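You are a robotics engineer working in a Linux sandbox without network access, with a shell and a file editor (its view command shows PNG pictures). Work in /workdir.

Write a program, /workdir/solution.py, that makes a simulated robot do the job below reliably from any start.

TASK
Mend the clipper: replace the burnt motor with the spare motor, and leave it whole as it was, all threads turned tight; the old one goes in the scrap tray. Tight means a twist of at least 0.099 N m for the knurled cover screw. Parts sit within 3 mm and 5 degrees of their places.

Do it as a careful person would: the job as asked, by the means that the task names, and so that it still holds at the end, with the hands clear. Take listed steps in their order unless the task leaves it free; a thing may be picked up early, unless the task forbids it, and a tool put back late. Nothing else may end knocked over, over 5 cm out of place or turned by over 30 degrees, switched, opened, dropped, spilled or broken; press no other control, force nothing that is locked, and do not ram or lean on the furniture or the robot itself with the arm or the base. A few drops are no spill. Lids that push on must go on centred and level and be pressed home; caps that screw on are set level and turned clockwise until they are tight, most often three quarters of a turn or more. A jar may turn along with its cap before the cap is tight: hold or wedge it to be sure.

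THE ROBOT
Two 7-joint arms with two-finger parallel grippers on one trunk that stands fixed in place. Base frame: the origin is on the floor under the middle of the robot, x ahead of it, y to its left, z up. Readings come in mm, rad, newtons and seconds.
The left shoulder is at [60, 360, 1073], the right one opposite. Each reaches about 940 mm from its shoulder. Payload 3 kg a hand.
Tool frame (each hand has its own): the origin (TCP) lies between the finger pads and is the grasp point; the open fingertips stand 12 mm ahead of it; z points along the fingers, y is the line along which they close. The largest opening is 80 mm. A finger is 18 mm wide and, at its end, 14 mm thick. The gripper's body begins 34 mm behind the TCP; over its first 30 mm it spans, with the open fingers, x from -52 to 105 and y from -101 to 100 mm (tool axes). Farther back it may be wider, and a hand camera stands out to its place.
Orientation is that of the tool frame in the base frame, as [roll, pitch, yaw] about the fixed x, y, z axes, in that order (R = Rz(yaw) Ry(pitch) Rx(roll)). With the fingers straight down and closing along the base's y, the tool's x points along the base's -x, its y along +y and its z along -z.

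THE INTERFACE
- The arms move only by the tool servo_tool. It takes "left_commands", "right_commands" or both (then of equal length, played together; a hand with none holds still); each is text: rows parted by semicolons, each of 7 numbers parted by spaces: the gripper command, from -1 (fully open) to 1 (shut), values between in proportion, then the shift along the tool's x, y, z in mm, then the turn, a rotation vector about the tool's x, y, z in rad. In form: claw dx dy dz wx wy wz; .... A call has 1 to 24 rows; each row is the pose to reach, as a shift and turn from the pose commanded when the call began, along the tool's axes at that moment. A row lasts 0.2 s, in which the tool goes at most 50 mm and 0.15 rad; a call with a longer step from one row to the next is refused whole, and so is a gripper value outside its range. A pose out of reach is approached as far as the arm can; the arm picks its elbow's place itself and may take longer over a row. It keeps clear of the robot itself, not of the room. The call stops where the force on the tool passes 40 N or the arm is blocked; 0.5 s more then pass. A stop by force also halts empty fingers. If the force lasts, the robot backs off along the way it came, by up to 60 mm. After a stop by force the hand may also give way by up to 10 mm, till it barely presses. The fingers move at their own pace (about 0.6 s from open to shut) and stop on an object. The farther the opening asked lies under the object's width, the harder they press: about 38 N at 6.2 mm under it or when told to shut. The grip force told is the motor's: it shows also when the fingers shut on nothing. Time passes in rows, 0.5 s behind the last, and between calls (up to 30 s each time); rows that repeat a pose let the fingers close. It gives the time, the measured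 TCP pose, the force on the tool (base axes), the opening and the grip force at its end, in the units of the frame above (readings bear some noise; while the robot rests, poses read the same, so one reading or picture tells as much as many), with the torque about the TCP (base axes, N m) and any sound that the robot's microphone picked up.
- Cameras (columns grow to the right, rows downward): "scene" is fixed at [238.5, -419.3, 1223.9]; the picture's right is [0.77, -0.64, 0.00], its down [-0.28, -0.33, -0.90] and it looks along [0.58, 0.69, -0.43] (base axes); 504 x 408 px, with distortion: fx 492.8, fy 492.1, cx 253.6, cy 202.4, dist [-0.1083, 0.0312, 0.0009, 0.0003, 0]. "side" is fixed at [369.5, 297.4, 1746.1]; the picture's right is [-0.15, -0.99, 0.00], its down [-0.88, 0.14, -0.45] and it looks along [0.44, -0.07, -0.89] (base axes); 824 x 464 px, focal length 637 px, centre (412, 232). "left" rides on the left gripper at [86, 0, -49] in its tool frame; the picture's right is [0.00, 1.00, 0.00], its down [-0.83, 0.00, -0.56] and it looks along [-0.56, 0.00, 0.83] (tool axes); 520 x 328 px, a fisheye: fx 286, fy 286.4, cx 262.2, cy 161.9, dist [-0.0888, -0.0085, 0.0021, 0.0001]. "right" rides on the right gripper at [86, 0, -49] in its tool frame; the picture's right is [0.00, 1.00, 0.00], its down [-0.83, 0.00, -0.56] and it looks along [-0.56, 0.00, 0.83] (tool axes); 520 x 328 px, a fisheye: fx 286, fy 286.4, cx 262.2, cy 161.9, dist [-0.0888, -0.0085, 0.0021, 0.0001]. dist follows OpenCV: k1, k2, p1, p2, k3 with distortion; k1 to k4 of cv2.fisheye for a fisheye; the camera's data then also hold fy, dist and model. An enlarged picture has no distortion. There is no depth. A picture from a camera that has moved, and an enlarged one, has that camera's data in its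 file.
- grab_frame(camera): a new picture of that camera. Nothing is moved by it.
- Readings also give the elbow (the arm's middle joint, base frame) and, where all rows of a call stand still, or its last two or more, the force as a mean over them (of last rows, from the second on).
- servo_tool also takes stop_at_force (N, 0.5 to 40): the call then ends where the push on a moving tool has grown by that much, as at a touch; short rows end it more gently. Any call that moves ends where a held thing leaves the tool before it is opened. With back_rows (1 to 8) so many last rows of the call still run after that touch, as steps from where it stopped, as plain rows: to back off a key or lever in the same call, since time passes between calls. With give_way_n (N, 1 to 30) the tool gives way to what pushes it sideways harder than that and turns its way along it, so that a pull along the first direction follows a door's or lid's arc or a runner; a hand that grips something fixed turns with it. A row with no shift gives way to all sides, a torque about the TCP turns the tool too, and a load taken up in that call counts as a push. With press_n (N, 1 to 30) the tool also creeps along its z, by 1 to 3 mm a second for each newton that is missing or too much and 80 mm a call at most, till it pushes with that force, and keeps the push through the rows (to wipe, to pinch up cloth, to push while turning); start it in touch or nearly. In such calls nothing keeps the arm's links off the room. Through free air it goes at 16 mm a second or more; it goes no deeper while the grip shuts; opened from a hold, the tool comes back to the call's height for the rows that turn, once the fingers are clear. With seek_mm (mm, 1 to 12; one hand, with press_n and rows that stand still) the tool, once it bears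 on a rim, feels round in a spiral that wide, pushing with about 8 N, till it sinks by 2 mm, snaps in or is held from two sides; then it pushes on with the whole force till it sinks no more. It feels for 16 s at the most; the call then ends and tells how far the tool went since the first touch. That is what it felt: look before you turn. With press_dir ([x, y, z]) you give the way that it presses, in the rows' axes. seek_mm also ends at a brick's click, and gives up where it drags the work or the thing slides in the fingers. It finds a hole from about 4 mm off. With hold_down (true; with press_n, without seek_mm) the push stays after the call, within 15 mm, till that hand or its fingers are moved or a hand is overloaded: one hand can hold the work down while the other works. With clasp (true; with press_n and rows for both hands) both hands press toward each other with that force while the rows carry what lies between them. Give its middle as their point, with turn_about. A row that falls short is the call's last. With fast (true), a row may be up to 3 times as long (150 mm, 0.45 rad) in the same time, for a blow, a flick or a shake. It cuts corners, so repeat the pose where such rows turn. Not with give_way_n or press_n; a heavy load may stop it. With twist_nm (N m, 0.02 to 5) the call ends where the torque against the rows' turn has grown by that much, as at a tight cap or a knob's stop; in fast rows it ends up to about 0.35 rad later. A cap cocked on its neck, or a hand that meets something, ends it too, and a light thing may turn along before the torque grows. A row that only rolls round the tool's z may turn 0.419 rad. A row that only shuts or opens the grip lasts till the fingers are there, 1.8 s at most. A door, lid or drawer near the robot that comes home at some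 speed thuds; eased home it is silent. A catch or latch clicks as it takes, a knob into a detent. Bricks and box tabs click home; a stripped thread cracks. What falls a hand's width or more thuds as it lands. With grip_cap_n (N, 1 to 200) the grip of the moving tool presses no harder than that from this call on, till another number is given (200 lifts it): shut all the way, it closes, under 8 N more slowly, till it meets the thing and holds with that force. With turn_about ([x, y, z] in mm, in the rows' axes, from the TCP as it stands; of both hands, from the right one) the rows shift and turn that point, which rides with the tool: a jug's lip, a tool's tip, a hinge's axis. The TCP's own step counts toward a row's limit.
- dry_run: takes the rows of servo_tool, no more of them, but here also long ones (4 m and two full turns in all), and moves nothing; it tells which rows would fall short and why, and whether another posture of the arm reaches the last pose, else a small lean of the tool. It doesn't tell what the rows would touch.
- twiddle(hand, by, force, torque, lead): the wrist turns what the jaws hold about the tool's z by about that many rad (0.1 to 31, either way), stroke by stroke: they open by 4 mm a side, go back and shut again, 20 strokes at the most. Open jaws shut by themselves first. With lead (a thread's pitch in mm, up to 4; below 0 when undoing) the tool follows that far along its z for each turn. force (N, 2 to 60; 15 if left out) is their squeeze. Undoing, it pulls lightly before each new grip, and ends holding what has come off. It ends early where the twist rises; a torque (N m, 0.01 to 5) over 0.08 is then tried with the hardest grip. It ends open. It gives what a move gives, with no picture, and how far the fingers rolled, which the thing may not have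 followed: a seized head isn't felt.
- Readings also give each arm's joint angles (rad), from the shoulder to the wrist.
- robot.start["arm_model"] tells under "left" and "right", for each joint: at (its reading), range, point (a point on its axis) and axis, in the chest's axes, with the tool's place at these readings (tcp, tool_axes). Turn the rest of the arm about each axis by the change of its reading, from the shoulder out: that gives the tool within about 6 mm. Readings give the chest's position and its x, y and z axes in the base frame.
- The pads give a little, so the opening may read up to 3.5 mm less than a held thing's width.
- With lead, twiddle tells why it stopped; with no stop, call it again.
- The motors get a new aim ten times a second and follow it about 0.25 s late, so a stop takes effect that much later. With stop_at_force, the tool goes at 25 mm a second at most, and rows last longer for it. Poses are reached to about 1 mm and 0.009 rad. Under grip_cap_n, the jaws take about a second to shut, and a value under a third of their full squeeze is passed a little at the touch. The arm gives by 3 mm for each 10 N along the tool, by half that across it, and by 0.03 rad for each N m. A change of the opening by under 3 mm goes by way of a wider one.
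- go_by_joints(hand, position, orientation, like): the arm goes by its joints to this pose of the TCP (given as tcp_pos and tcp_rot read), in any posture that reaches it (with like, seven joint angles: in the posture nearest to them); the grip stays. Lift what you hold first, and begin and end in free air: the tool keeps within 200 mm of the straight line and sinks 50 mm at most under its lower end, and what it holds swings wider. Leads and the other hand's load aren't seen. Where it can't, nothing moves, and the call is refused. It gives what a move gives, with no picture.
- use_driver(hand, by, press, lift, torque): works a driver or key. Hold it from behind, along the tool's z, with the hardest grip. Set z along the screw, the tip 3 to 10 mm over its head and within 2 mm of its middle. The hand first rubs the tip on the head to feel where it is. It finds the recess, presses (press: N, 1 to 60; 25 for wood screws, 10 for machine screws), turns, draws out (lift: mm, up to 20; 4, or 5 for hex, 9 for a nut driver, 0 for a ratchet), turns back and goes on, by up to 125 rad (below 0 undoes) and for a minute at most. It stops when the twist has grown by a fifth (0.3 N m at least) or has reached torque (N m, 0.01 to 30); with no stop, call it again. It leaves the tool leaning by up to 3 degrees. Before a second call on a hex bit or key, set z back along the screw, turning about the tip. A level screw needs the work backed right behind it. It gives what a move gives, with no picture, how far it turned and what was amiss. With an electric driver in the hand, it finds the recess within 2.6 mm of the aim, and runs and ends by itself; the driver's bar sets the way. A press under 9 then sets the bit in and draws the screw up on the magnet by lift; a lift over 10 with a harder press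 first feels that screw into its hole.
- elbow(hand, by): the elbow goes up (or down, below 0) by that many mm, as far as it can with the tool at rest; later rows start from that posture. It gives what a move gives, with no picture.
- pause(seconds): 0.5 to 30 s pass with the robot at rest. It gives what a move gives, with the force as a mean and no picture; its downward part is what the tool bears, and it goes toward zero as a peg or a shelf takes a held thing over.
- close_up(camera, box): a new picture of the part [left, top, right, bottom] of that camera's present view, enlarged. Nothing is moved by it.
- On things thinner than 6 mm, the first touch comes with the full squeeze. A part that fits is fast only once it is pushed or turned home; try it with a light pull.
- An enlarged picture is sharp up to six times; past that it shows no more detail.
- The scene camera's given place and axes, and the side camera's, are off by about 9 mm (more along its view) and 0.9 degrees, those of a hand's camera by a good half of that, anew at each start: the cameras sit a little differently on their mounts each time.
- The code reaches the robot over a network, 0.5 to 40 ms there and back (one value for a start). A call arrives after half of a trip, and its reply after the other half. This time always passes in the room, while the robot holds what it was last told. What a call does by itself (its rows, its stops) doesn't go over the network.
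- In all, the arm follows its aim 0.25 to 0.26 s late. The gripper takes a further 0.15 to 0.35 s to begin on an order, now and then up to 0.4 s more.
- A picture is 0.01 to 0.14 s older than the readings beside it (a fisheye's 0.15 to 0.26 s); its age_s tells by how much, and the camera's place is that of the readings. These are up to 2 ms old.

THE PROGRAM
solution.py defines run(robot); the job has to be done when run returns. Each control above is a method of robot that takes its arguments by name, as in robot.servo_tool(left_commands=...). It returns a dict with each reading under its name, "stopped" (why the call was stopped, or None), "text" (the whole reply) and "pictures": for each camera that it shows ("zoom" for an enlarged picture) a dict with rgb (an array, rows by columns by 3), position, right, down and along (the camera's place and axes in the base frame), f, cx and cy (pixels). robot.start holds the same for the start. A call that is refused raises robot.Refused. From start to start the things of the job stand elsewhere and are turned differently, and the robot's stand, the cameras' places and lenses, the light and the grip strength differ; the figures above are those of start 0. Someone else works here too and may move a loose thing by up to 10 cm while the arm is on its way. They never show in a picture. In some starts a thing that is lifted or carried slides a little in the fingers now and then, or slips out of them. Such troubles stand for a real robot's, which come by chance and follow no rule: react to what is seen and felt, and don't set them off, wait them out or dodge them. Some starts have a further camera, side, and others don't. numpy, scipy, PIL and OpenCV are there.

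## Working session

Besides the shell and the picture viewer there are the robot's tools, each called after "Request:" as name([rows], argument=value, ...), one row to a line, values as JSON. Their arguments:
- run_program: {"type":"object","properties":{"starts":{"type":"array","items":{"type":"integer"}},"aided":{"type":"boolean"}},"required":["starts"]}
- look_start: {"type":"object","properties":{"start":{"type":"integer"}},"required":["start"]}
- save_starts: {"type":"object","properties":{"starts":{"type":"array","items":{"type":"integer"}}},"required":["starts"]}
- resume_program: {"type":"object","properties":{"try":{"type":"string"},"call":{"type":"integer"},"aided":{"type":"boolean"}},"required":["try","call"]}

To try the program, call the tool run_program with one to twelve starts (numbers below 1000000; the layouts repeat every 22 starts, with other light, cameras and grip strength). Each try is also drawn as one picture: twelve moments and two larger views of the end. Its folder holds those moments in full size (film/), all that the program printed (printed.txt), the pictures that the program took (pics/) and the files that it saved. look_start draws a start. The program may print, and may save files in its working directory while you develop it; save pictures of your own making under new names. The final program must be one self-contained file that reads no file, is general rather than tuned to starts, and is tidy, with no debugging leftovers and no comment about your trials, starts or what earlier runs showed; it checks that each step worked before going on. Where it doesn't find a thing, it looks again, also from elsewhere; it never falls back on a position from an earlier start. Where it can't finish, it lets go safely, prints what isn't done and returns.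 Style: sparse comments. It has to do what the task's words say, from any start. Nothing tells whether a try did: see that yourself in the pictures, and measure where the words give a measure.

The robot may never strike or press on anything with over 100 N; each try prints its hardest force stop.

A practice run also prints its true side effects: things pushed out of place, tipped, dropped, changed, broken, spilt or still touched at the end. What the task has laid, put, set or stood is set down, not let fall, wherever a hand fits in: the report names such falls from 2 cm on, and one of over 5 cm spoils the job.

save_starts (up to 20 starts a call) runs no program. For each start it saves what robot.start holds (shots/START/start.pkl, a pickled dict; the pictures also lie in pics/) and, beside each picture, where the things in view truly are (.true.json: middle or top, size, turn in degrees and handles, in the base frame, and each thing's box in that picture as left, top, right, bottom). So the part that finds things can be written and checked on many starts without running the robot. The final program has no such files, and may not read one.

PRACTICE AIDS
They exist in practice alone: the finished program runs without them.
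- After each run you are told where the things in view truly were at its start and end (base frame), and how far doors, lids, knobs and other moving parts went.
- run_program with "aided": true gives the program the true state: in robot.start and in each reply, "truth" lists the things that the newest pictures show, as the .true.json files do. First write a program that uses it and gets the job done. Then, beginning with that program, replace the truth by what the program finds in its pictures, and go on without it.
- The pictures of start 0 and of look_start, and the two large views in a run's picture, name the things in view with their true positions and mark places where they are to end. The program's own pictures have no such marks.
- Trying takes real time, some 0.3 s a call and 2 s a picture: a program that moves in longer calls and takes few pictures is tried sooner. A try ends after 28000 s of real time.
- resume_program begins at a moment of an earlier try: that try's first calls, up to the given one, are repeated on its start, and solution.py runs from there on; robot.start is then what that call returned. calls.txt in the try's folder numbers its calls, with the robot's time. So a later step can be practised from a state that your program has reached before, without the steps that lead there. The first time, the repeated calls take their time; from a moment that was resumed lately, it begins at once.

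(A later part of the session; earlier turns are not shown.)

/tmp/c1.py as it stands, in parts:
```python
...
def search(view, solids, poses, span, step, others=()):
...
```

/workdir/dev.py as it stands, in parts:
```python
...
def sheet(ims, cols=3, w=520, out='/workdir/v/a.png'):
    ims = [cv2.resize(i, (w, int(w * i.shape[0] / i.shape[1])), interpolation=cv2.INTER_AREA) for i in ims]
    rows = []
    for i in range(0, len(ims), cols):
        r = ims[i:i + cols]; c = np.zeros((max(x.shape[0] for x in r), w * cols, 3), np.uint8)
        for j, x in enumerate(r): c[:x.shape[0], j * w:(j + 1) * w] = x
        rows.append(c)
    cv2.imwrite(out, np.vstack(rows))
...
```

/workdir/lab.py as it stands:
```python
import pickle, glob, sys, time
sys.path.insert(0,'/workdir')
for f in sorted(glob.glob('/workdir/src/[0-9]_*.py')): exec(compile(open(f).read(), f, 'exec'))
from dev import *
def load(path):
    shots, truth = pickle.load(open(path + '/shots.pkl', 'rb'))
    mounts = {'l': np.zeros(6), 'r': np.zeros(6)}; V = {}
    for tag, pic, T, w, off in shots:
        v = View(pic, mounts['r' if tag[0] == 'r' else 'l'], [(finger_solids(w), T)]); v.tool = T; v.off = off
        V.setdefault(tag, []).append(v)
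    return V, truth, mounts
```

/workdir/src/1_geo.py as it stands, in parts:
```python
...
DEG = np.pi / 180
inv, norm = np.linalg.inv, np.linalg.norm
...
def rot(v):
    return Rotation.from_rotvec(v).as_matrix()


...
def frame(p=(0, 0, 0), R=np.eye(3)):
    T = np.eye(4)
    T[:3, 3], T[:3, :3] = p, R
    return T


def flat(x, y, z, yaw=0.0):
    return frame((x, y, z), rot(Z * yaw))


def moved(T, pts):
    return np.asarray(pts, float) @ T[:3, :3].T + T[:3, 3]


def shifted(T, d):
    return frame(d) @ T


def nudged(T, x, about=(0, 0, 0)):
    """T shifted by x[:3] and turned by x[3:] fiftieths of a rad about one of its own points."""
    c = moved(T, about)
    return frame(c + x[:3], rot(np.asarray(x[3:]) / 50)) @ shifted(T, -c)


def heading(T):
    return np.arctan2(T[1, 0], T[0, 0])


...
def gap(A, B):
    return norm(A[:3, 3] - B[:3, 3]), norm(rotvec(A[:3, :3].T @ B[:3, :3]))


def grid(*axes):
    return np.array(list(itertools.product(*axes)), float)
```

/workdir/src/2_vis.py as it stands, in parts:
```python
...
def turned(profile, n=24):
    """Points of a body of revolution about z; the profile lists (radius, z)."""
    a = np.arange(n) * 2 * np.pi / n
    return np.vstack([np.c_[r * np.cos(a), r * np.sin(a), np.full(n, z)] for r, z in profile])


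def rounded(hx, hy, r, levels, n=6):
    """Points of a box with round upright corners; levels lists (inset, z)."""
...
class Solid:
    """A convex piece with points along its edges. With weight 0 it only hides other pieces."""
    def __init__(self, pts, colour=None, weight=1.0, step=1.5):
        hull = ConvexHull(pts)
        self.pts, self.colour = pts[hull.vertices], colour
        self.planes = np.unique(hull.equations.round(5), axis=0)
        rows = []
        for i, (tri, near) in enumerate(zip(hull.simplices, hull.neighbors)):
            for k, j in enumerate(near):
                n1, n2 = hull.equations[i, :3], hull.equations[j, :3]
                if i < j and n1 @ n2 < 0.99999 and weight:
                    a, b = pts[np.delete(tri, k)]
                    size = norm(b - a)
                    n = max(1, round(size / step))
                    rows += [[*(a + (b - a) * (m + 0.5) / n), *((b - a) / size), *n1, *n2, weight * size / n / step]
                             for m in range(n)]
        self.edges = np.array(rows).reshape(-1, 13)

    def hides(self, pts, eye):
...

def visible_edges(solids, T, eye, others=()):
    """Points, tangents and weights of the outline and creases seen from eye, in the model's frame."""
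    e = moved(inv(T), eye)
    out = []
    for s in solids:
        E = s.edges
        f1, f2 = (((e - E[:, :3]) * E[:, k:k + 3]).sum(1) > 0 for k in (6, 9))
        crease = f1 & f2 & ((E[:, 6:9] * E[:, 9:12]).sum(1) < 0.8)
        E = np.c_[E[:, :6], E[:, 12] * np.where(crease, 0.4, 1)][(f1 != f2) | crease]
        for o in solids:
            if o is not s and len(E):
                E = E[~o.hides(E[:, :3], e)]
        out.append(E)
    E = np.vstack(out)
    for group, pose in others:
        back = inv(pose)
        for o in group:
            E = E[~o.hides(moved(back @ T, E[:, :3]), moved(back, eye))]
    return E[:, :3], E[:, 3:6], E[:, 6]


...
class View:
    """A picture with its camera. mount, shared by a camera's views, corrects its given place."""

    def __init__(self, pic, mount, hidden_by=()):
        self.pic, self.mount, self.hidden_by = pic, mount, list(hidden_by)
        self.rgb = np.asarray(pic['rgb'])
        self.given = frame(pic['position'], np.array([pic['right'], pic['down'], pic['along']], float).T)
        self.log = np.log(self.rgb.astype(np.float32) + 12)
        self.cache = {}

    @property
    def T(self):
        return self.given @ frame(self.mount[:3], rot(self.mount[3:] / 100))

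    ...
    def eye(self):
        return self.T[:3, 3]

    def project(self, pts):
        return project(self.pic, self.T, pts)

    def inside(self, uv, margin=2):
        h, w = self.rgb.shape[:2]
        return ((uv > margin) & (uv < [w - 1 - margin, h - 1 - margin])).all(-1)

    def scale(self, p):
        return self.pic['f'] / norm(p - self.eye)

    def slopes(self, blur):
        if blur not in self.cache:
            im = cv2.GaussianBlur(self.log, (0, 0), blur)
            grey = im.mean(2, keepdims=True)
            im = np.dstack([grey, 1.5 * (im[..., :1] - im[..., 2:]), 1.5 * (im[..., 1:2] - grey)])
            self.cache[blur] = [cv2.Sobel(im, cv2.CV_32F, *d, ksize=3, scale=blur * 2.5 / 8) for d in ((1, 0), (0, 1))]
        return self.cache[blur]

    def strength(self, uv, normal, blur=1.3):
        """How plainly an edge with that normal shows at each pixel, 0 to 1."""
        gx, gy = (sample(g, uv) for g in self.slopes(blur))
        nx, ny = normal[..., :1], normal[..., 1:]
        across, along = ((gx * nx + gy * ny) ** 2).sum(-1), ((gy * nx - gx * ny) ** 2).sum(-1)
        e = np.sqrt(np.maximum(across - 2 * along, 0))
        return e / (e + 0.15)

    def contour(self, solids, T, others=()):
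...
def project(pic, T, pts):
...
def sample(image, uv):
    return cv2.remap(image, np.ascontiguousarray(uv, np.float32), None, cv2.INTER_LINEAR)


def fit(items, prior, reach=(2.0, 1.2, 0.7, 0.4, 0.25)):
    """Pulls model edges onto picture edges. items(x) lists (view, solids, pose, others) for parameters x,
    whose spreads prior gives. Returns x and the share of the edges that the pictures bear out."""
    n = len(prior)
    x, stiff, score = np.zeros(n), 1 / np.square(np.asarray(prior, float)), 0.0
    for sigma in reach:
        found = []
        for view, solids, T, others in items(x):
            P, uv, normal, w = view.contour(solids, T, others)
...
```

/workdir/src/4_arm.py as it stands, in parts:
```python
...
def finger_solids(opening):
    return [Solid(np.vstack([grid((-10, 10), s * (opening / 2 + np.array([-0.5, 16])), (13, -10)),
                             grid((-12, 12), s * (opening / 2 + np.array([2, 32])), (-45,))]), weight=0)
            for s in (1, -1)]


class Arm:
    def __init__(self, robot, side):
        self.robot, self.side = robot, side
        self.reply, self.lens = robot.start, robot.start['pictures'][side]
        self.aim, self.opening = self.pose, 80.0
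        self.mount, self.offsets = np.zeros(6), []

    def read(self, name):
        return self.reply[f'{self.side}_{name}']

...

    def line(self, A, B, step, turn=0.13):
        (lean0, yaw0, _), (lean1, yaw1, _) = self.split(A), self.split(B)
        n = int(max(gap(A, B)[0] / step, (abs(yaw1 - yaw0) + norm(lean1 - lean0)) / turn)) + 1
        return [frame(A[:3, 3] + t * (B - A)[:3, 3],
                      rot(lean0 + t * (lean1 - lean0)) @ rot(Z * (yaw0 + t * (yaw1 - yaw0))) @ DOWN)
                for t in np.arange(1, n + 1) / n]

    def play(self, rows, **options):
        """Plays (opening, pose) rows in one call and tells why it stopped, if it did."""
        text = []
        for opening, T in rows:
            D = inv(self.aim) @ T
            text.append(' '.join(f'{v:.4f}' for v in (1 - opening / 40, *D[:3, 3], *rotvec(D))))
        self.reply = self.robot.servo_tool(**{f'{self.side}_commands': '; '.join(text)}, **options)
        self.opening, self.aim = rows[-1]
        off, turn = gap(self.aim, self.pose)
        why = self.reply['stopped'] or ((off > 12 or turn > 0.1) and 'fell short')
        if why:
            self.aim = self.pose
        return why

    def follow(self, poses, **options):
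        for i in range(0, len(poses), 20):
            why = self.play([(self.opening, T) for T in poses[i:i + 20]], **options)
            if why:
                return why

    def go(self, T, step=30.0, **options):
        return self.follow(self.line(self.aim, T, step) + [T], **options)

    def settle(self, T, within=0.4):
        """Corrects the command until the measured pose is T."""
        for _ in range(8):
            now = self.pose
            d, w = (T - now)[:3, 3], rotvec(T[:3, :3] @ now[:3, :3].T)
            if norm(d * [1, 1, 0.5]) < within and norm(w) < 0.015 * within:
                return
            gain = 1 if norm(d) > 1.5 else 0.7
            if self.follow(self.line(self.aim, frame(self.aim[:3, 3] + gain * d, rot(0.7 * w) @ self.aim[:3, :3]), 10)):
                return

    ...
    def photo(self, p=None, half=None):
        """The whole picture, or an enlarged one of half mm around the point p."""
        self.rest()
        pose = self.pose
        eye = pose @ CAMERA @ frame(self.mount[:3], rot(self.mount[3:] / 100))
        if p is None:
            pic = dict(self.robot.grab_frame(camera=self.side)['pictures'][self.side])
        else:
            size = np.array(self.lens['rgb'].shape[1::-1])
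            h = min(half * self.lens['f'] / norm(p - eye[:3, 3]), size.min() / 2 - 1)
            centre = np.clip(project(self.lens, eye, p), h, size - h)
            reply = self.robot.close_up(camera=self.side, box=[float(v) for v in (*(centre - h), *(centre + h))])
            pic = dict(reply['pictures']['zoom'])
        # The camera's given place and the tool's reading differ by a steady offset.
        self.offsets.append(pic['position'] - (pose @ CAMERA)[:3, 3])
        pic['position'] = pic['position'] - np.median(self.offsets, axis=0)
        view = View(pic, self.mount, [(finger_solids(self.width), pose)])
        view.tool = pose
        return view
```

View /workdir/v/a.png

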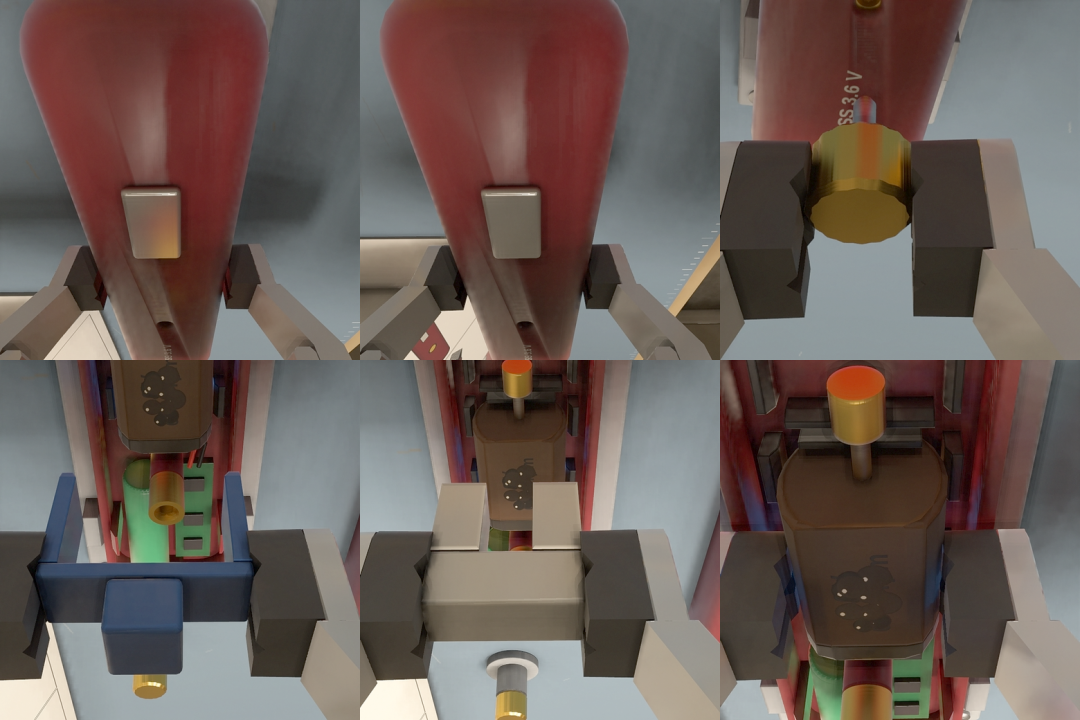

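```bash
cd /workdir; python3 - <<'E'
s=open('src/2_vis.py').read()
s=s.replace('''        self.pts, self.colour = pts[hull.vertices], colour
''','''        self.pts, self.colour = pts[hull.vertices], colour
        self.lo, self.hi = pts.min(0), pts.max(0)
        self.inner = (self.lo + self.hi) / 2 + grid(*[(-0.25, 0, 0.25)] * 3) * (self.hi - self.lo)
''')
s=s.replace('''def visible_edges(solids, T, eye, others=()):''','''def unhidden(pts, eye, others):
    seen = np.ones(len(pts), bool)
    for solids, pose in others:
        back = inv(pose)
        for solid in solids:
            seen &= ~solid.hides(moved(back, pts), moved(back, eye))
    return seen


def visible_edges(solids, T, eye, others):''')
s=s.replace('''        for o in solids:
            if o is not s and len(E):
                E = E[~o.hides(E[:, :3], e)]
        out.append(E)
    E = np.vstack(out)
    for group, pose in others:
        back = inv(pose)
        for o in group:
            E = E[~o.hides(moved(back @ T, E[:, :3]), moved(back, eye))]
''','''        out.append(E[unhidden(E[:, :3], e, [([o for o in solids if o is not s], np.eye(4))])])
    E = np.vstack(out)
    E = E[unhidden(moved(T, E[:, :3]), eye, others)]
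''')
s=s.replace('''    """A picture with its camera. mount, shared by a camera's views, corrects its given place."""

    def __init__(self, pic, mount, hidden_by=()):
        self.pic, self.mount, self.hidden_by = pic, mount, list(hidden_by)
''','''    """A picture with its camera. A camera's views share mount, which corrects its given place,
    and mat_hue, from which colours are reckoned."""

    def __init__(self, pic, mount, mat_hue=(0, 0), hidden_by=()):
        self.pic, self.mount, self.mat_hue, self.hidden_by = pic, mount, mat_hue, list(hidden_by)
''')
s=s.replace('''        self.cache = {}

''','''        self.hue = cv2.GaussianBlur(self.log[..., ::2] - self.log[..., 1:2], (0, 0), 1)
        self.cache = {}

''',1)
s=s.replace('''    def slopes(self, blur):''','''    def likeness(self, colour):
        if colour not in self.cache:
            off = norm(self.hue - self.mat_hue - colour[:2], axis=2) / colour[2]
            self.cache[colour] = np.exp(-0.5 * off ** 2).astype(np.float32)
        return self.cache[colour]

    def tint(self, solids, T, others=(), shifts=np.zeros((1, 3))):
        """A factor up to 1 for how well the colours agree with the model, at each shift."""
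        total, area = np.zeros(len(shifts)), 1e-9
        for solid in solids:
            pts = moved(T, solid.inner)
            pts = pts[unhidden(pts, self.eye, [*others, *self.hidden_by]) & self.inside(self.project(pts))]
            if solid.colour and len(pts):
                size = np.prod(np.sort(solid.hi - solid.lo)[1:])
                total += size * sample(self.likeness(solid.colour), self.project(pts + shifts[:, None])).mean(1)
                area += size
        return 0.35 + 0.65 * np.minimum(total / area / 0.5, 1)

    def slopes(self, blur):''')
s=s.replace('''def fit(items, prior,''','''def search(view, solids, poses, span, step, others=(), axes=(X, Y)):
    """Slides each pose along two axes. Returns (score, best pose) for each, the best first."""
    r = np.arange(-span, span + step / 2, step)
    shifts, found = grid(r, r) @ np.array(axes), []
    for T in poses:
        P, _, normal, w = view.contour(solids, T, others)
        if len(P) < 8:
            continue
        k = slice(None, None, len(P) // 150 + 1)
        blur = max(1.3, round(1.2 * step * view.scale(T[:3, 3])) / 2)
        e = view.strength(view.project(moved(T, P[k]) + shifts[:, None]), normal[None, k], blur)
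        score = e @ w[k] / w[k].sum() * view.tint(solids, T, others, shifts)
        found.append((score.max(), shifted(T, shifts[score.argmax()])))
    return sorted(found, key=lambda f: -f[0])


def match(view, solids, poses, span, step, others=(), axes=(X, Y, Z), keep=3, about=(0, 0, 0)):
    """The best (score, pose) of a model that may slide along two axes and turn about the third."""
    best = (0.0, poses[0])
    for _, T in search(view, solids, poses, span, step, others, axes[:2])[:keep]:
        def pose(x, T=T):
            return nudged(T, [*(x[0] * axes[0] + x[1] * axes[1]), *(x[2] * axes[2])], about)

        x, score = fit(lambda x: [(view, solids, pose(x), others)], (4, 4, 6), (0.7 * step, 1, 0.6, 0.35, 0.25))
        score *= view.tint(solids, pose(x), others)[0]
        if score > best[0]:
            best = (score, pose(x))
    return best


def fit(items, prior,''')
open('src/2_vis.py','w').write(s)

s=open('src/4_arm.py').read()
s=s.replace('''class Arm:''','''def finger_points(opening):
    return np.vstack([grid((-9, 0, 9), s * (opening / 2 + np.array(y)), z)
                      for s in (1, -1) for y, z in (((0, 7, 14), (12, 0, -12)), ((10, 26), (-22,)))])


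HAND_POINTS = np.vstack([
    grid((-21, 0, 21), np.arange(-100, 101, 10), (-34,)),
    grid((-24, 24), np.arange(-100, 101, 20), (-70, -105)),
    grid((-52, -40, -28), (-20, 0, 20), (-46, -85)),
    grid((-60, 60), (-90, 0, 90), (-125, -200)),
    [(x, y, z) for x, z in ((76, -58), (97, -45), (110, -65), (90, -86)) for y in (-13, 0, 13)]])


class Arm:''')
s=s.replace("self.mount, self.offsets = np.zeros(6), []","self.mount, self.mat_hue, self.offsets = np.zeros(6), np.zeros(2), []")
s=s.replace("view = View(pic, self.mount, [(finger_solids(self.width), pose)])\n        view.tool = pose\n        return view","return View(pic, self.mount, self.mat_hue, [(finger_solids(self.width), pose)])")
s=s.replace('''        off, turn = gap(self.aim, self.pose)
        why = self.reply['stopped'] or ((off > 12 or turn > 0.1) and 'fell short')
        if why:
            self.aim = self.pose
        return why

    def follow(self, poses, **options):
        for i in range(0, len(poses), 20):
            why = self.play([(self.opening, T) for T in poses[i:i + 20]], **options)
            if why:
                return why

    def go(self, T, step=30.0, **options):
        return self.follow(self.line(self.aim, T, step) + [T], **options)
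''','''        off, turn = gap(self.aim, self.pose)
        if self.reply['stopped'] or off > 12 or turn > 0.12:
            self.aim = self.pose
        return self.reply['stopped']

    def follow(self, poses, step=45.0, **options):
        while poses:
            rows = [T for A, B in zip([self.aim, *poses], poses) for T in self.line(A, B, step)]
            why = self.play([(self.opening, T) for T in rows[:20]], **options)
            if why:
                return why
            poses = rows[20:]

    def go(self, T, step=30.0, **options):
        return self.follow([T, T], step, **options)

    def lower(self, T, force=3.0, step=2.0):
        """Goes toward T until something is touched."""
        return self.follow([T], step, stop_at_force=force)

    def rise(self, height, step=15.0):
        return self.follow([shifted(self.aim, Z * height)], step)
''')
s=s.replace("if self.follow(self.line(self.aim, frame(self.aim[:3, 3] + gain * d, rot(0.7 * w) @ self.aim[:3, :3]), 10)):","if self.follow([frame(self.aim[:3, 3] + gain * d, rot(0.7 * w) @ self.aim[:3, :3])], 10):")
s=s.replace("def line(self, A, B, step, turn=0.13):","def line(self, A, B, step, turn=0.14):")
open('src/4_arm.py','w').write(s)
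E
sed -i "s/View(pic, mounts\['r' if tag\[0\] == 'r' else 'l'\], /View(pic, mounts['r' if tag[0] == 'r' else 'l'], hues['r' if tag[0] == 'r' else 'l'], /; s/V = {}$/V = {}; hues = mounts['hues'] = {'l': np.zeros(2), 'r': np.zeros(2)}/" lab.py
cat > src/3_parts.py <<'E'
# The things of the job. Each has x toward the comb and its origin under its middle.

# Colours: log(red / green) and log(blue / green) against those of the mat, and their spread.
MAT, STEEL, CREAM, BROWN = (0.0, 0.0, 0.07), (0.16, -0.14, 0.08), (0.24, -0.26, 0.13), (0.38, -0.3, 0.16)
BLUE, RED, BRASS, YELLOW = (-0.15, 0.26, 0.13), (0.88, -0.07, 0.33), (0.45, -0.85, 0.4), (0.39, -1.3, 0.45)


class Part:
    """grips: (closing axis, TCP, width, how far the TCP may be raised). rests: other ways to lie.
    turn: the least turn about z after which it looks the same."""

    def __init__(self, name, solids, grips=(), rests=(), turn=2 * np.pi):
        self.name, self.solids, self.grips, self.turn = name, solids, grips, turn
        self.rests = [np.eye(3)] + [rot(np.array(r) * DEG) for r in rests]
        self.pts = np.vstack([s.pts for s in solids])
        self.lo, self.hi = self.pts.min(0), self.pts.max(0)
        self.middle, self.size = (self.lo + self.hi) / 2, max(self.hi - self.lo)
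        self.boxes = [(s.lo, s.hi) for s in solids]
        self.skin = np.vstack([grid(*[np.linspace(a, b, int((b - a) / 9) + 2) for a, b in zip(*box)])
                               for box in self.boxes])

    def resting(self, R, x, y, floor):
        """The pose with orientation R and the middle over (x, y), lying on the height floor."""
        T = shifted(frame(R=R), (x, y, 0) - R @ self.middle)
        return shifted(T, Z * (floor - moved(T, self.pts)[:, 2].min()))


def block(x, y, z, colour=None, **options):
    return Solid(grid(x, y, z), colour, **options)


def ring(r, z, x=0.0, weight=1.0):
    return Solid(turned([(r, z - 0.02), (r, z + 0.02)]) + X * x, weight=weight, step=1)


def motor(can, cap):
    arc = np.linspace(-1, 1, 7) * np.arcsin(10 / 13.5)
    section = [(s * 13.5 * np.cos(a), 10 + 13.5 * np.sin(a)) for s in (1, -1) for a in arc]
    rods = [turned([(r, a), (r, b)], 12)[:, [2, 0, 1]] + Z * 10 for r, a, b in ((1, 19, 29), (3.9, 29, 37))]
    return [Solid(np.array([(x, *p) for x in (-14, 19) for p in section]), can),
            Solid(np.array([(x, *p) for x in (-19, -14) for p in section]), cap),
            Solid(rods[0], weight=0.5), Solid(rods[1], BRASS)]


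def cover_solids(at=(0, 0, 0)):
    shoulder = [(12 * (1 - np.cos(a)), 11.5 + 16 * np.sin(a)) for a in np.linspace(0, np.pi / 2, 7)]
    return [Solid(rounded(86.5, 23, 14, [(0, 0), *shoulder]) + at, RED, step=4),
            Solid(grid((30.6, 52.5), (-5.85, 5.85), (27.5, 29)) + at)]


def screw_head(at=(0, 0, 0)):
    return Solid(turned([(7.95, 11), (7.95, 20.2), (7.15, 21)]) + at, BRASS, step=1)


MOTOR_GRIPS = [(Y, (0, 0, 15), 27, 7), (Y, (0, 0, 22), 27, 2), (X, (9, 0, 15), 56, 4)]
MOTOR_RESTS = [(90, 0, 0), (-90, 0, 0), (0, -90, 0)]
BOX_RESTS = [(0, 90, 0), (90, 0, 0), (180, 0, 0)]

SCREW = Part('screw', [screw_head(), Solid(turned([(2, 0.5), (2, 11)], 12), step=1)],
             [(Y, (0, 0, 24.5), 16, 0)], [(0, 90, 0), (180, 0, 0)], turn=0)
COVER = Part('cover', cover_solids() + [ring(2.5, 27.55, -14)], [(Y, (0, 0, 18), 46, 2)], [(90, 0, 0), (180, 0, 0)])
CLAMP = Part('clamp', [block((-7, 7), (-17.5, 17.5), (20.5, 23.5), BLUE), block((-7, 7), (-6, 6), (23.5, 31.5), BLUE)]
             + [block((-7, 7), (s * 15.3, s * 17.5), (0, 20.5), BLUE) for s in (1, -1)],
             [(Y, (0, 0, 24.5), 35, 2)], BOX_RESTS, turn=np.pi)
YOKE = Part('yoke', [block((-6, 6), (-13, 13), (15, 24), CREAM)]
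            + [block((-6, 6), (s * 4.5, s * 13), (0, 15), CREAM) for s in (1, -1)],
            [(Y, (0, 0, 23), 26, 2)], BOX_RESTS, turn=np.pi)
BURNT = Part('burnt motor', motor(BROWN, None), MOTOR_GRIPS, MOTOR_RESTS)
SPARE = Part('spare motor', motor(STEEL, STEEL), MOTOR_GRIPS, MOTOR_RESTS)
STAND = Part('screw stand', [Solid(turned([(14, 0), (14, 4)]), STEEL), Solid(turned([(8, 4), (8, 16)]), STEEL),
                             ring(3.9, 16.05)], turn=0)
TRAY = Part('scrap tray', [Solid(rounded(55, 45, 8, [(2, 0), (0, 22)]), YELLOW, step=3)], turn=np.pi)
TRAY.boxes = [(np.array(a), np.array(b)) for a, b in (
    ((-55, -45, 0), (55, 45, 4)), ((-55, -45, 0), (-49, 45, 22)), ((49, -45, 0), (55, 45, 22)),
    ((-55, -45, 0), (55, -39, 22)), ((-55, 39, 0), (55, 45, 22)))]

# The clipper's origin is on the mat, under the middle of the motor's can.
SEATS = {BURNT: (0, 0, 12), SPARE: (0, 0, 12), CLAMP: (0, 0, 12), YOKE: (33, 0, 12),
         COVER: (-15, 0, 21), SCREW: (-29, 0, 38)}
JIG = block((-114.3, 111.7), (-33.2, 33.2), (0, 6.5), step=4)
CLOSED = [screw_head(SEATS[SCREW]), *cover_solids(SEATS[COVER])]
BODY = Part('clipper', [Solid(turned([(4.9, 34), (4.9, 44)]) - X * 29, BRASS, step=1), ring(3, 44.05, -29),
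                        Solid(rounded(86, 23, 14, [(4, 9), (0, 16), (0, 21)]) - X * 15, weight=0.6, step=3)])
BODY.boxes = [(np.array(a), np.array(b)) for a, b in (
    ((-115, -34, 0), (112, 34, 15)), ((-101, -23, 0), (100, 23, 20.5)), ((-101, -20, 0), (-38, 20, 28)),
    ((48, -23, 0), (100, 23, 27)), ((-34, -5, 0), (-24, 5, 44)))]
PITCH, THREAD = 0.7, 4.3
CARD_LEAN, CARD_HEIGHT = 27 * DEG, 300


E
cat > src/5_bench.py <<'E'
# What is known of the bench

CELL = 2.5
XS, YS = np.arange(350, 1100, CELL), np.arange(-620, 780, CELL)
PLAN = grid(XS, YS, [0]).reshape(len(XS), len(YS), 3)


def from_above(view, image, z):
    """An image of this view, laid onto the plan at the height z."""
    return sample(image, view.project(PLAN + Z * z))


def patches(mask, least):
    n, labels, stats, _ = cv2.connectedComponentsWithStats(mask.astype(np.uint8))
    order = np.argsort(-stats[:, cv2.CC_STAT_AREA])
    return [labels == i for i in order if i and stats[i, cv2.CC_STAT_AREA] * CELL ** 2 > least]


def cells(pts):
    i = np.round((pts[..., :2] - PLAN[0, 0, :2]) / CELL).astype(int)
    return tuple(np.moveaxis(np.clip(i, 0, np.array(PLAN.shape[:2]) - 1), -1, 0))


def learn_mat_hue(view):
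    hue = view.hue[view.log.mean(2) > np.percentile(view.log, 25)]
    blueness = hue[:, 1] - hue[:, 0]
    view.mat_hue[:] = np.median(hue[blueness > np.percentile(blueness, 80)], axis=0)


def spot_clipper(view):
    """The best (score, pose) of the closed clipper among the red patches, at any likely bench height."""
    level, found = 780, [(0.0, None)]
    for patch in patches(from_above(view, view.likeness(RED), level) > 0.4, 3000)[:6]:
        pts = PLAN[patch] + Z * level
        along = np.linalg.svd(pts - pts.mean(0), full_matrices=False)[2][0]
        ray, yaw = pts.mean(0) - view.eye, np.arctan2(along[1], along[0])
        poses = [flat(*(view.eye + ray * (z + 35 - view.eye[2]) / ray[2] - Z * 35), yaw + back + turn) @ frame(X * 15)
                 for z in range(620, 870, 15) for back in (0, np.pi) for turn in (-0.06, 0, 0.06)]
        found += search(view, [*CLOSED, JIG], poses, 12, 3)[:1]
    return max(found, key=lambda f: f[0])


def calibrate(views, T, loose):
    """Fits the camera's mount, and the closed clipper's pose if loose, to its views. Returns (score, pose)."""
    mount, marks = views[0].mount, np.array([(-29, 0, 59), (37, 0, 50), (15, 0, 50)])
    spread = np.array([4, 4, 4, 0.7, 0.7, 0.7] + [30 if loose else 0.1] * 4)
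    sights = []
    for view in views:
        _, B = match(view, [*CLOSED, JIG], [T], 14, 1.25, keep=1)
        sights.append(view.project(moved(B, marks)))

    def pose(x):
        mount[:] = x[:6]
        return nudged(T, [*x[6:9], 0, 0, x[9]])

    def misfit(x):
        pts = moved(pose(x), marks)
        return np.concatenate([(v.project(pts) - uv).ravel() / v.scale(pts[0]) / 0.5
                               for v, uv in zip(views, sights)] + [x / spread])

    first = least_squares(misfit, np.r_[mount, np.zeros(4)], loss='soft_l1', f_scale=2).x

    def items(x):
        B = pose(first + x)
        return [(v, CLOSED[::2], B, [(CLOSED[1:2], B)]) for v in views]

    x, score = fit(items, spread, (1, 0.6, 0.4, 0.25, 0.25))
    return score, pose(first + x)


class Bench:
    def __init__(self):
        self.z, self.poses, self.card, self.mat = None, {}, None, None

    def chart(self, views):
        """Maps the free mat and the instruction card."""
        self.mat = np.zeros(PLAN.shape[:2], bool)
        for view in views:
            self.mat |= from_above(view, view.likeness(MAT), self.z) > 0.4
        self.mat = cv2.morphologyEx(self.mat.astype(np.uint8), cv2.MORPH_CLOSE, np.ones((3, 3))) > 0
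        self.mat = np.any(patches(self.mat, 20000), axis=0)
        light = from_above(views[0], views[0].log.mean(2), self.z)
        pale = from_above(views[0], views[0].likeness((0.17, -0.17, 0.12)), self.z) > 0.3
        bright = pale & (light > np.median(light[self.mat]) + 0.25)
        for card in patches(cv2.morphologyEx(bright.astype(np.uint8), cv2.MORPH_OPEN, np.ones((3, 3))), 15000)[:1]:
            first = card.argmax(0)
            on_mat = card.any(0) & self.mat[first - 6, np.arange(len(YS))]
            if on_mat.sum() < 20:
                continue
            x, y = XS[first[on_mat]], YS[on_mat]
            slope = max(np.arange(-0.4, 0.4, 0.005), key=lambda k: (abs(x - k * y - np.median(x - k * y)) < 2).sum())
            foot = flat(np.median(x - slope * y) - CELL, 0, self.z, -np.arctan(slope))
            pts = moved(inv(foot), PLAN[card])
            side = pts[pts[:, 0] < 100, 1]
            box = np.array([0, side.min() - CELL, -100]), np.array([300, side.max(), CARD_HEIGHT])
            self.card = box, foot @ frame(R=rot(Y * CARD_LEAN))

    def clearance(self, pts, skip=()):
        """How far a set of points, or each of several sets, stays from the mat and all things."""
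        boxes = [(box, T) for part, T in self.poses.items() if part not in skip for box in part.boxes]
        least = pts[..., 2].min(-1) - self.z
        for (lo, hi), T in boxes + ([self.card] if self.card else []):
            q = moved(inv(T), pts)
            least = np.minimum(least, np.maximum(lo - q, q - hi).max(-1).min(-1))
        return least

    def room(self, skip):
        """For each cell of the plan, the distance to the nearest thing or the mat's edge."""
        free = self.mat.astype(np.uint8)
        for part, T in self.poses.items():
            if part is not skip:
                corners = moved(T, np.vstack([grid(*zip(*box)) for box in part.boxes]))
                cv2.fillConvexPoly(free, cv2.convexHull(np.column_stack(cells(corners)[::-1]).astype(np.int32)), 0)
        return cv2.distanceTransform(free, cv2.DIST_L2, 5) * CELL

    def around(self, part):
        """The things that may hide this part."""
        p = self.poses.get(part)
        return [(other.solids, T) for other, T in self.poses.items()
                if other not in (part, TRAY, BODY) and (p is None or gap(p, T)[0] < 150)]

    def floor_at(self, p):
        if TRAY in self.poses and (abs(moved(inv(self.poses[TRAY]), p)[:2]) < (50, 40)).all():
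            return self.z + 4
        return self.z

    def recheck(self, view, part, span=24):
        """Looks for a part near its known pose and notes where it is."""
        T = self.poses[part]
        turns = [nudged(T, [0, 0, 0, 0, 0, a], part.middle) for a in ((0,) if part.turn == 0 or span < 8 else (-6, 0, 6))]
        score, T = match(view, part.solids, turns, span, 1 if span < 8 else 2, self.around(part), keep=2,
                         about=part.middle)
        self.note(view, part, score, T, 'recheck')
        if score > 0.5:
            self.poses[part] = T
        return score > 0.5

    def any_way(self, part, p, step):
        """The poses in which a part may lie at p."""
        floor = self.z if part is TRAY else self.floor_at(p)
        return [part.resting(rot(Z * yaw) @ R, *p[:2], floor) for i, R in enumerate(part.rests)
                for yaw in np.arange(0, max(2 * np.pi if i else part.turn, 0.1), step)]

    def identify(self, view, part, p):
        """Looks for a part lying in any way near p and notes where it is."""
        self.poses.pop(part, None)
        score, T = match(view, part.solids, self.any_way(part, p, 10 * DEG), 18, 2, self.around(part), keep=5,
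                         about=part.middle)
        self.note(view, part, score, T, 'identify')
        if score > 0.55:
            self.poses[part] = T
        return score > 0.55

    def candidates(self, view, part):
        """Places that show this part's colour and shape, the likeliest first."""
        height = (part.hi - part.lo).min() / 2
        like = from_above(view, view.likeness(part.solids[0].colour), self.z + height)
        width = np.sqrt(np.prod(part.hi[:2] - part.lo[:2])) / CELL
        peak = cv2.GaussianBlur(like, (0, 0), width / 3) - cv2.GaussianBlur(like, (0, 0), width)
        table = np.zeros(peak.shape, np.uint8)
        cv2.fillConvexPoly(table, cv2.convexHull(np.argwhere(self.mat)[:, ::-1].astype(np.int32)), 1)
        peak *= (peak == cv2.dilate(peak, np.ones((9, 9)))) & (cv2.dilate(table, np.ones((21, 21))) > 0)
        found = []
        for i in np.argsort(-peak, axis=None)[:20]:
            p = PLAN.reshape(-1, 3)[i] + Z * (self.z + height)
            if peak.flat[i] > 0.03 and len(found) < 8 and self.clearance(p[None], (part, TRAY)) > -2:
                found += search(view, part.solids, self.any_way(part, p, 20 * DEG), 12, 3)[:1]
        return [moved(T, part.middle) for _, T in sorted(found, key=lambda f: -f[0])]

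    def note(self, *args):
        pass


E
cat > /tmp/t1.py <<'E'
from lab import *
ims=[]
for n in (14,17,8,10):
    V,truth,m=load(f'runs/022_start{n}')
    S=V['survey']; learn_mat_hue(S[0]); print(n,S[0].mat_hue); t=time.time()
    for v in S:
        s,T=spot_clipper(v); print('  clipper',round(s,2),T[:3,3],heading(T)/DEG,truth['hair clipper body']['centre'],round(time.time()-t,1))
    s,T=spot_clipper(S[0])
    for k in range(1,len(V['cal'])+1):
        s,T=calibrate(V['cal'][:k],T,True); print('  cal',k,round(s,2),T[:3,3],m['l'],round(time.time()-t,1))
    B=Bench(); B.z=T[2,3]; B.poses={BODY:T,COVER:T@frame(SEATS[COVER]),SCREW:T@frame(SEATS[SCREW])}; B.chart(S)
    (lo,hi),C=B.card; print('  card',moved(C,[0,lo[1],0]),moved(C,[0,hi[1],0]),truth.get('leaflet',{}).get('centre'))
    for part in (STAND,SPARE,TRAY):
        for v in S: print('  ',part.name,[tuple(p[:2].astype(int).tolist()) for p in B.candidates(v,part)],truth.get(part.name,{}).get('centre'),round(time.time()-t,1))
    B.note=lambda v,p,s,T,w: print('     ',w,p.name,round(s,2),moved(T,p.middle),round(heading(T)/DEG),T[2,2].round(2))
    B.identify(V['spare motor'][0],SPARE,np.array(truth['spare motor']['centre'])+[8,-6,0]); B.identify(V['scrap tray'][0],TRAY,np.array(truth['scrap tray']['centre'])+[8,-6,0])
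    B.identify(V['stand'][0],STAND,moved(T,[-170,15,8]))
    B.identify(V['stand'][0],YOKE,moved(T,[-170,15,8]));B.identify(V['spare motor'][0],BURNT,np.array(truth['spare motor']['centre'])); print(round(time.time()-t,1))
    ims.append(cv2.cvtColor(np.clip(B.room(None)*4,0,255).astype(np.uint8)[::-1,::-1],cv2.COLOR_GRAY2BGR))
sheet(ims,2,560)
E
./py /tmp/t1.py
```

```text
14 [-0.09  0.07]
  clipper 0.64 [691.79 107.07 740.  ] -88.18261816987993 [690.0, 105.0, 768.0] 4.1
  clipper 0.65 [691.9  112.88 740.  ] -90.37147327774963 [690.0, 105.0, 768.0] 8.3
  cal 1 0.88 [687.89 108.72 743.24] [-0.03  0.03  0.09  0.1  -0.04 -0.02] 12.6
  cal 2 0.87 [689.32 105.58 742.94] [-1.19  2.12  1.43  0.54 -0.81 -0.46] 13.1
  cal 3 0.84 [689.83 105.63 743.44] [-2.21  2.41  1.5   0.38 -0.39 -0.13] 13.7
  cal 4 0.82 [690.15 105.04 742.21] [-2.72  0.75  2.86 -0.11 -0.43  0.02] 14.3
  cal 5 0.83 [690.18 105.11 741.99] [-2.78  0.66  3.05 -0.12 -0.36 -0.2 ] 14.9
  cal 6 0.81 [690.06 104.98 742.25] [-2.81  0.68  2.85 -0.15 -0.41 -0.23] 15.8
  card [725.94 225.52 742.25] [715.69 738.01 742.25] [811.0, 446.0, 875.0]
   screw stand [(700, 280), (686, -323), (693, -323), (644, -323), (805, -66), (927, -320), (729, 564), (731, 438)] None 16.1
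   screw stand [(701, 283), (808, -51), (730, 254), (943, -228), (946, -164), (716, 449), (732, 584), (734, 610)] None 16.2
   spare motor [(551, -329), (635, -303), (694, -324), (788, -55), (834, -326), (918, -309), (931, -223), (938, 139)] [790.0, -56.0, 752.0] 22.4
   spare motor [(921, -304), (788, -53), (737, 600), (708, 266), (938, 54), (940, -160), (940, -117), (940, -217)] [790.0, -56.0, 752.0] 28.3
   scrap tray [(653, -225)] [650.0, -225.0, 753.0] 28.4
   scrap tray [(650, -225)] [650.0, -225.0, 753.0] 28.5
      identify spare motor 0.87 [790.26 -56.27 752.25] -118 1.0
      identify scrap tray 0.77 [ 649.37 -224.72  753.25] 90 1.0
      identify screw stand 0.89 [700.11 280.61 750.28] 2 1.0
      identify yoke 0.23 [698.64 280.73 748.25] -117 0.0
      identify burnt motor 0.6 [788.58 -53.07 755.75] -118 0.0
39.9
17 [-0.08  0.03]
  clipper 0.63 [847.26 204.81 740.  ] -88.84430904994153 [840.0, 205.0, 768.0] 3.5
  clipper 0.54 [860.75 222.44 725.  ] -92.01419255672283 [840.0, 205.0, 768.0] 6.9
  cal 1 0.84 [840.94 205.28 743.38] [-0.01  0.06  0.11 -0.19  0.02  0.02] 10.6
  cal 2 0.84 [839.51 205.01 741.16] [-0.25  1.09  0.69  1.15  0.01  0.05] 11.0
  cal 3 0.81 [840.2  205.25 741.23] [-1.65  1.43  1.34  1.06  0.67  0.39] 11.5
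  cal 4 0.76 [840.06 204.35 740.46] [-1.68 -0.46  1.51  0.54  0.3   0.91] 12.0
  cal 5 0.75 [840.11 204.47 740.61] [-1.7   0.07  2.08  0.68  0.37  0.  ] 12.6
  card [899.21 339.51 740.61] [898.27 527.04 740.61] None
   screw stand [(848, 380), (752, 22), (1091, 62), (1089, 186), (1089, 210), (901, 349), (909, 677), (889, 696)] None 12.9
   screw stand [(839, 764), (840, 377), (747, 35), (1087, -223), (1091, -133), (816, 183), (902, 372), (889, 660)] None 13.0
   spare motor [(740, 33), (894, 363), (816, 205), (906, 693), (1085, 68), (869, 576), (909, 627), (894, -55)] [730.0, 33.0, 752.0] 18.1
   spare motor [(735, 35), (799, 283), (895, 682), (898, 373), (1085, -219), (1085, -133), (880, 527), (1085, 5)] [730.0, 33.0, 752.0] 25.0
   scrap tray [(839, -2)] [854.0, -3.0, 753.0] 25.2
   scrap tray [(857, 0)] [854.0, -3.0, 753.0] 25.3
      identify spare motor 0.73 [729.9   32.45 750.61] 174 1.0
      identify scrap tray 0.78 [854.15  -4.2  751.61] 19 1.0
      identify screw stand 0.89 [848.26 379.72 748.65] 1 1.0
      identify yoke 0.2 [847.33 379.92 746.61] -126 0.0
      identify burnt motor 0.43 [727.72  32.21 754.11] 174 0.0
36.8
8 [-0.11  0.02]
  clipper 0.65 [798.86 102.6  740.  ] -87.38042930348723 [790.0, 105.0, 768.0] 5.3
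  clipper 0.64 [793.06 113.56 740.  ] -89.98597146686083 [790.0, 105.0, 768.0] 9.0
  cal 1 0.88 [786.27 107.67 748.61] [-0.09  0.1   0.25 -0.08  0.2   0.14] 14.0
  cal 2 0.86 [789.1  105.62 748.46] [-0.59  3.24  2.12  0.28 -0.43 -0.19] 14.4
  cal 3 0.84 [789.58 105.82 743.64] [-1.51  0.79  6.83  0.23  0.02  0.26] 14.8
  cal 4 0.83 [790.19 105.36 742.57] [-2.53 -0.66  7.84 -0.33  0.26  0.38] 15.3
  cal 5 0.84 [790.13 105.21 741.89] [-2.5  -1.27  8.56 -0.43  0.19 -0.04] 16.0
  card [850.58 113.42 741.89] [855.2  575.35 741.89] None
   screw stand [(801, 280), (1029, -319), (859, 442), (856, 335), (863, 551)] None 16.3
   screw stand [(756, 674), (801, 283), (928, 662), (870, -66), (843, 347), (856, 466), (863, 257), (893, 601)] None 16.4
   spare motor [(862, -58), (866, 535), (857, 484), (845, 216), (924, 635), (1026, -303), (858, 322), (952, -17)] [847.0, -69.0, 752.0] 21.1
   spare motor [(858, 279), (857, 334), (929, 654), (755, 663), (850, -68), (851, 478), (760, 121), (1028, -222)] [847.0, -69.0, 752.0] 27.3
   scrap tray [(710, -67), (641, 688)] [707.0, -67.0, 753.0] 27.5
   scrap tray [(708, -67), (828, 712)] [707.0, -67.0, 753.0] 27.6
      identify spare motor 0.86 [847.83 -69.24 751.89] -130 1.0
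      identify scrap tray 0.79 [706.56 -67.05 752.89] 95 1.0
      identify screw stand 0.9 [799.37 280.95 749.93] 2 1.0
      identify yoke 0.19 [797.97 281.19 747.89] -119 0.0
      identify burnt motor 0.67 [845.98 -66.26 755.39] -130 0.0
38.7
10 [-0.17  0.12]
  clipper 0.63 [686.01 103.37 740.  ] -89.32917631769186 [690.0, 105.0, 768.0] 3.6
  clipper 0.64 [692.61 105.48 740.  ] -90.78657060265465 [690.0, 105.0, 768.0] 7.6
  cal 1 0.84 [688.4  104.93 740.46] [-0.03 -0.04 -0.02 -0.06 -0.11 -0.08] 11.2
  cal 2 0.83 [688.83 104.97 740.44] [ 1.74  1.21  0.83  0.3  -0.79 -0.57] 11.5
  cal 3 0.81 [690.05 105.32 741.49] [-0.76  2.16  0.87  0.05  0.35 -0.63] 11.8
  cal 4 0.78 [689.92 105.14 740.9 ] [-0.56  1.49  1.17 -0.04  0.2  -0.79] 12.3
  cal 5 0.77 [689.9  104.94 741.17] [-0.46  1.51  0.86 -0.07  0.05 -0.61] 12.9
  cal 6 0.77 [689.9  104.93 741.26] [-0.42  1.62  1.12 -0.06  0.04 -1.06] 13.6
  card [753.74 248.37 741.26] [759.51 536.61 741.26] [845.0, 462.0, 875.0]
   screw stand [(700, 280), (690, -321), (632, -318), (919, -318), (564, 80), (757, 262), (763, 577), (750, 654)] None 13.9
   screw stand [(703, 283), (748, 669), (570, 96), (760, 268), (946, -10), (941, -218), (754, 467), (765, 589)] None 14.0
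   spare motor [(559, 89), (623, -318), (702, -303), (759, 591), (910, -310), (764, 647), (765, 454), (854, -42)] [563.0, 87.0, 752.0] 19.3
   spare motor [(558, 88), (763, 272), (700, 277), (850, 202), (937, -184), (758, 657), (931, -21), (759, 435)] [563.0, 87.0, 752.0] 24.6
   scrap tray [(647, -225), (718, 704)] [650.0, -225.0, 753.0] 24.7
   scrap tray [(647, -225)] [650.0, -225.0, 753.0] 24.8
      identify spare motor 0.82 [562.73  86.82 751.26] -108 1.0
      identify scrap tray 0.73 [ 649.49 -224.57  752.26] 89 1.0
      identify screw stand 0.86 [700.99 281.21 749.3 ] 2 1.0
      identify yoke 0.21 [700.05 281.49 747.26] -126 0.0
      identify burnt motor 0.59 [560.31  87.11 754.76] -108 0.0
35.1
```

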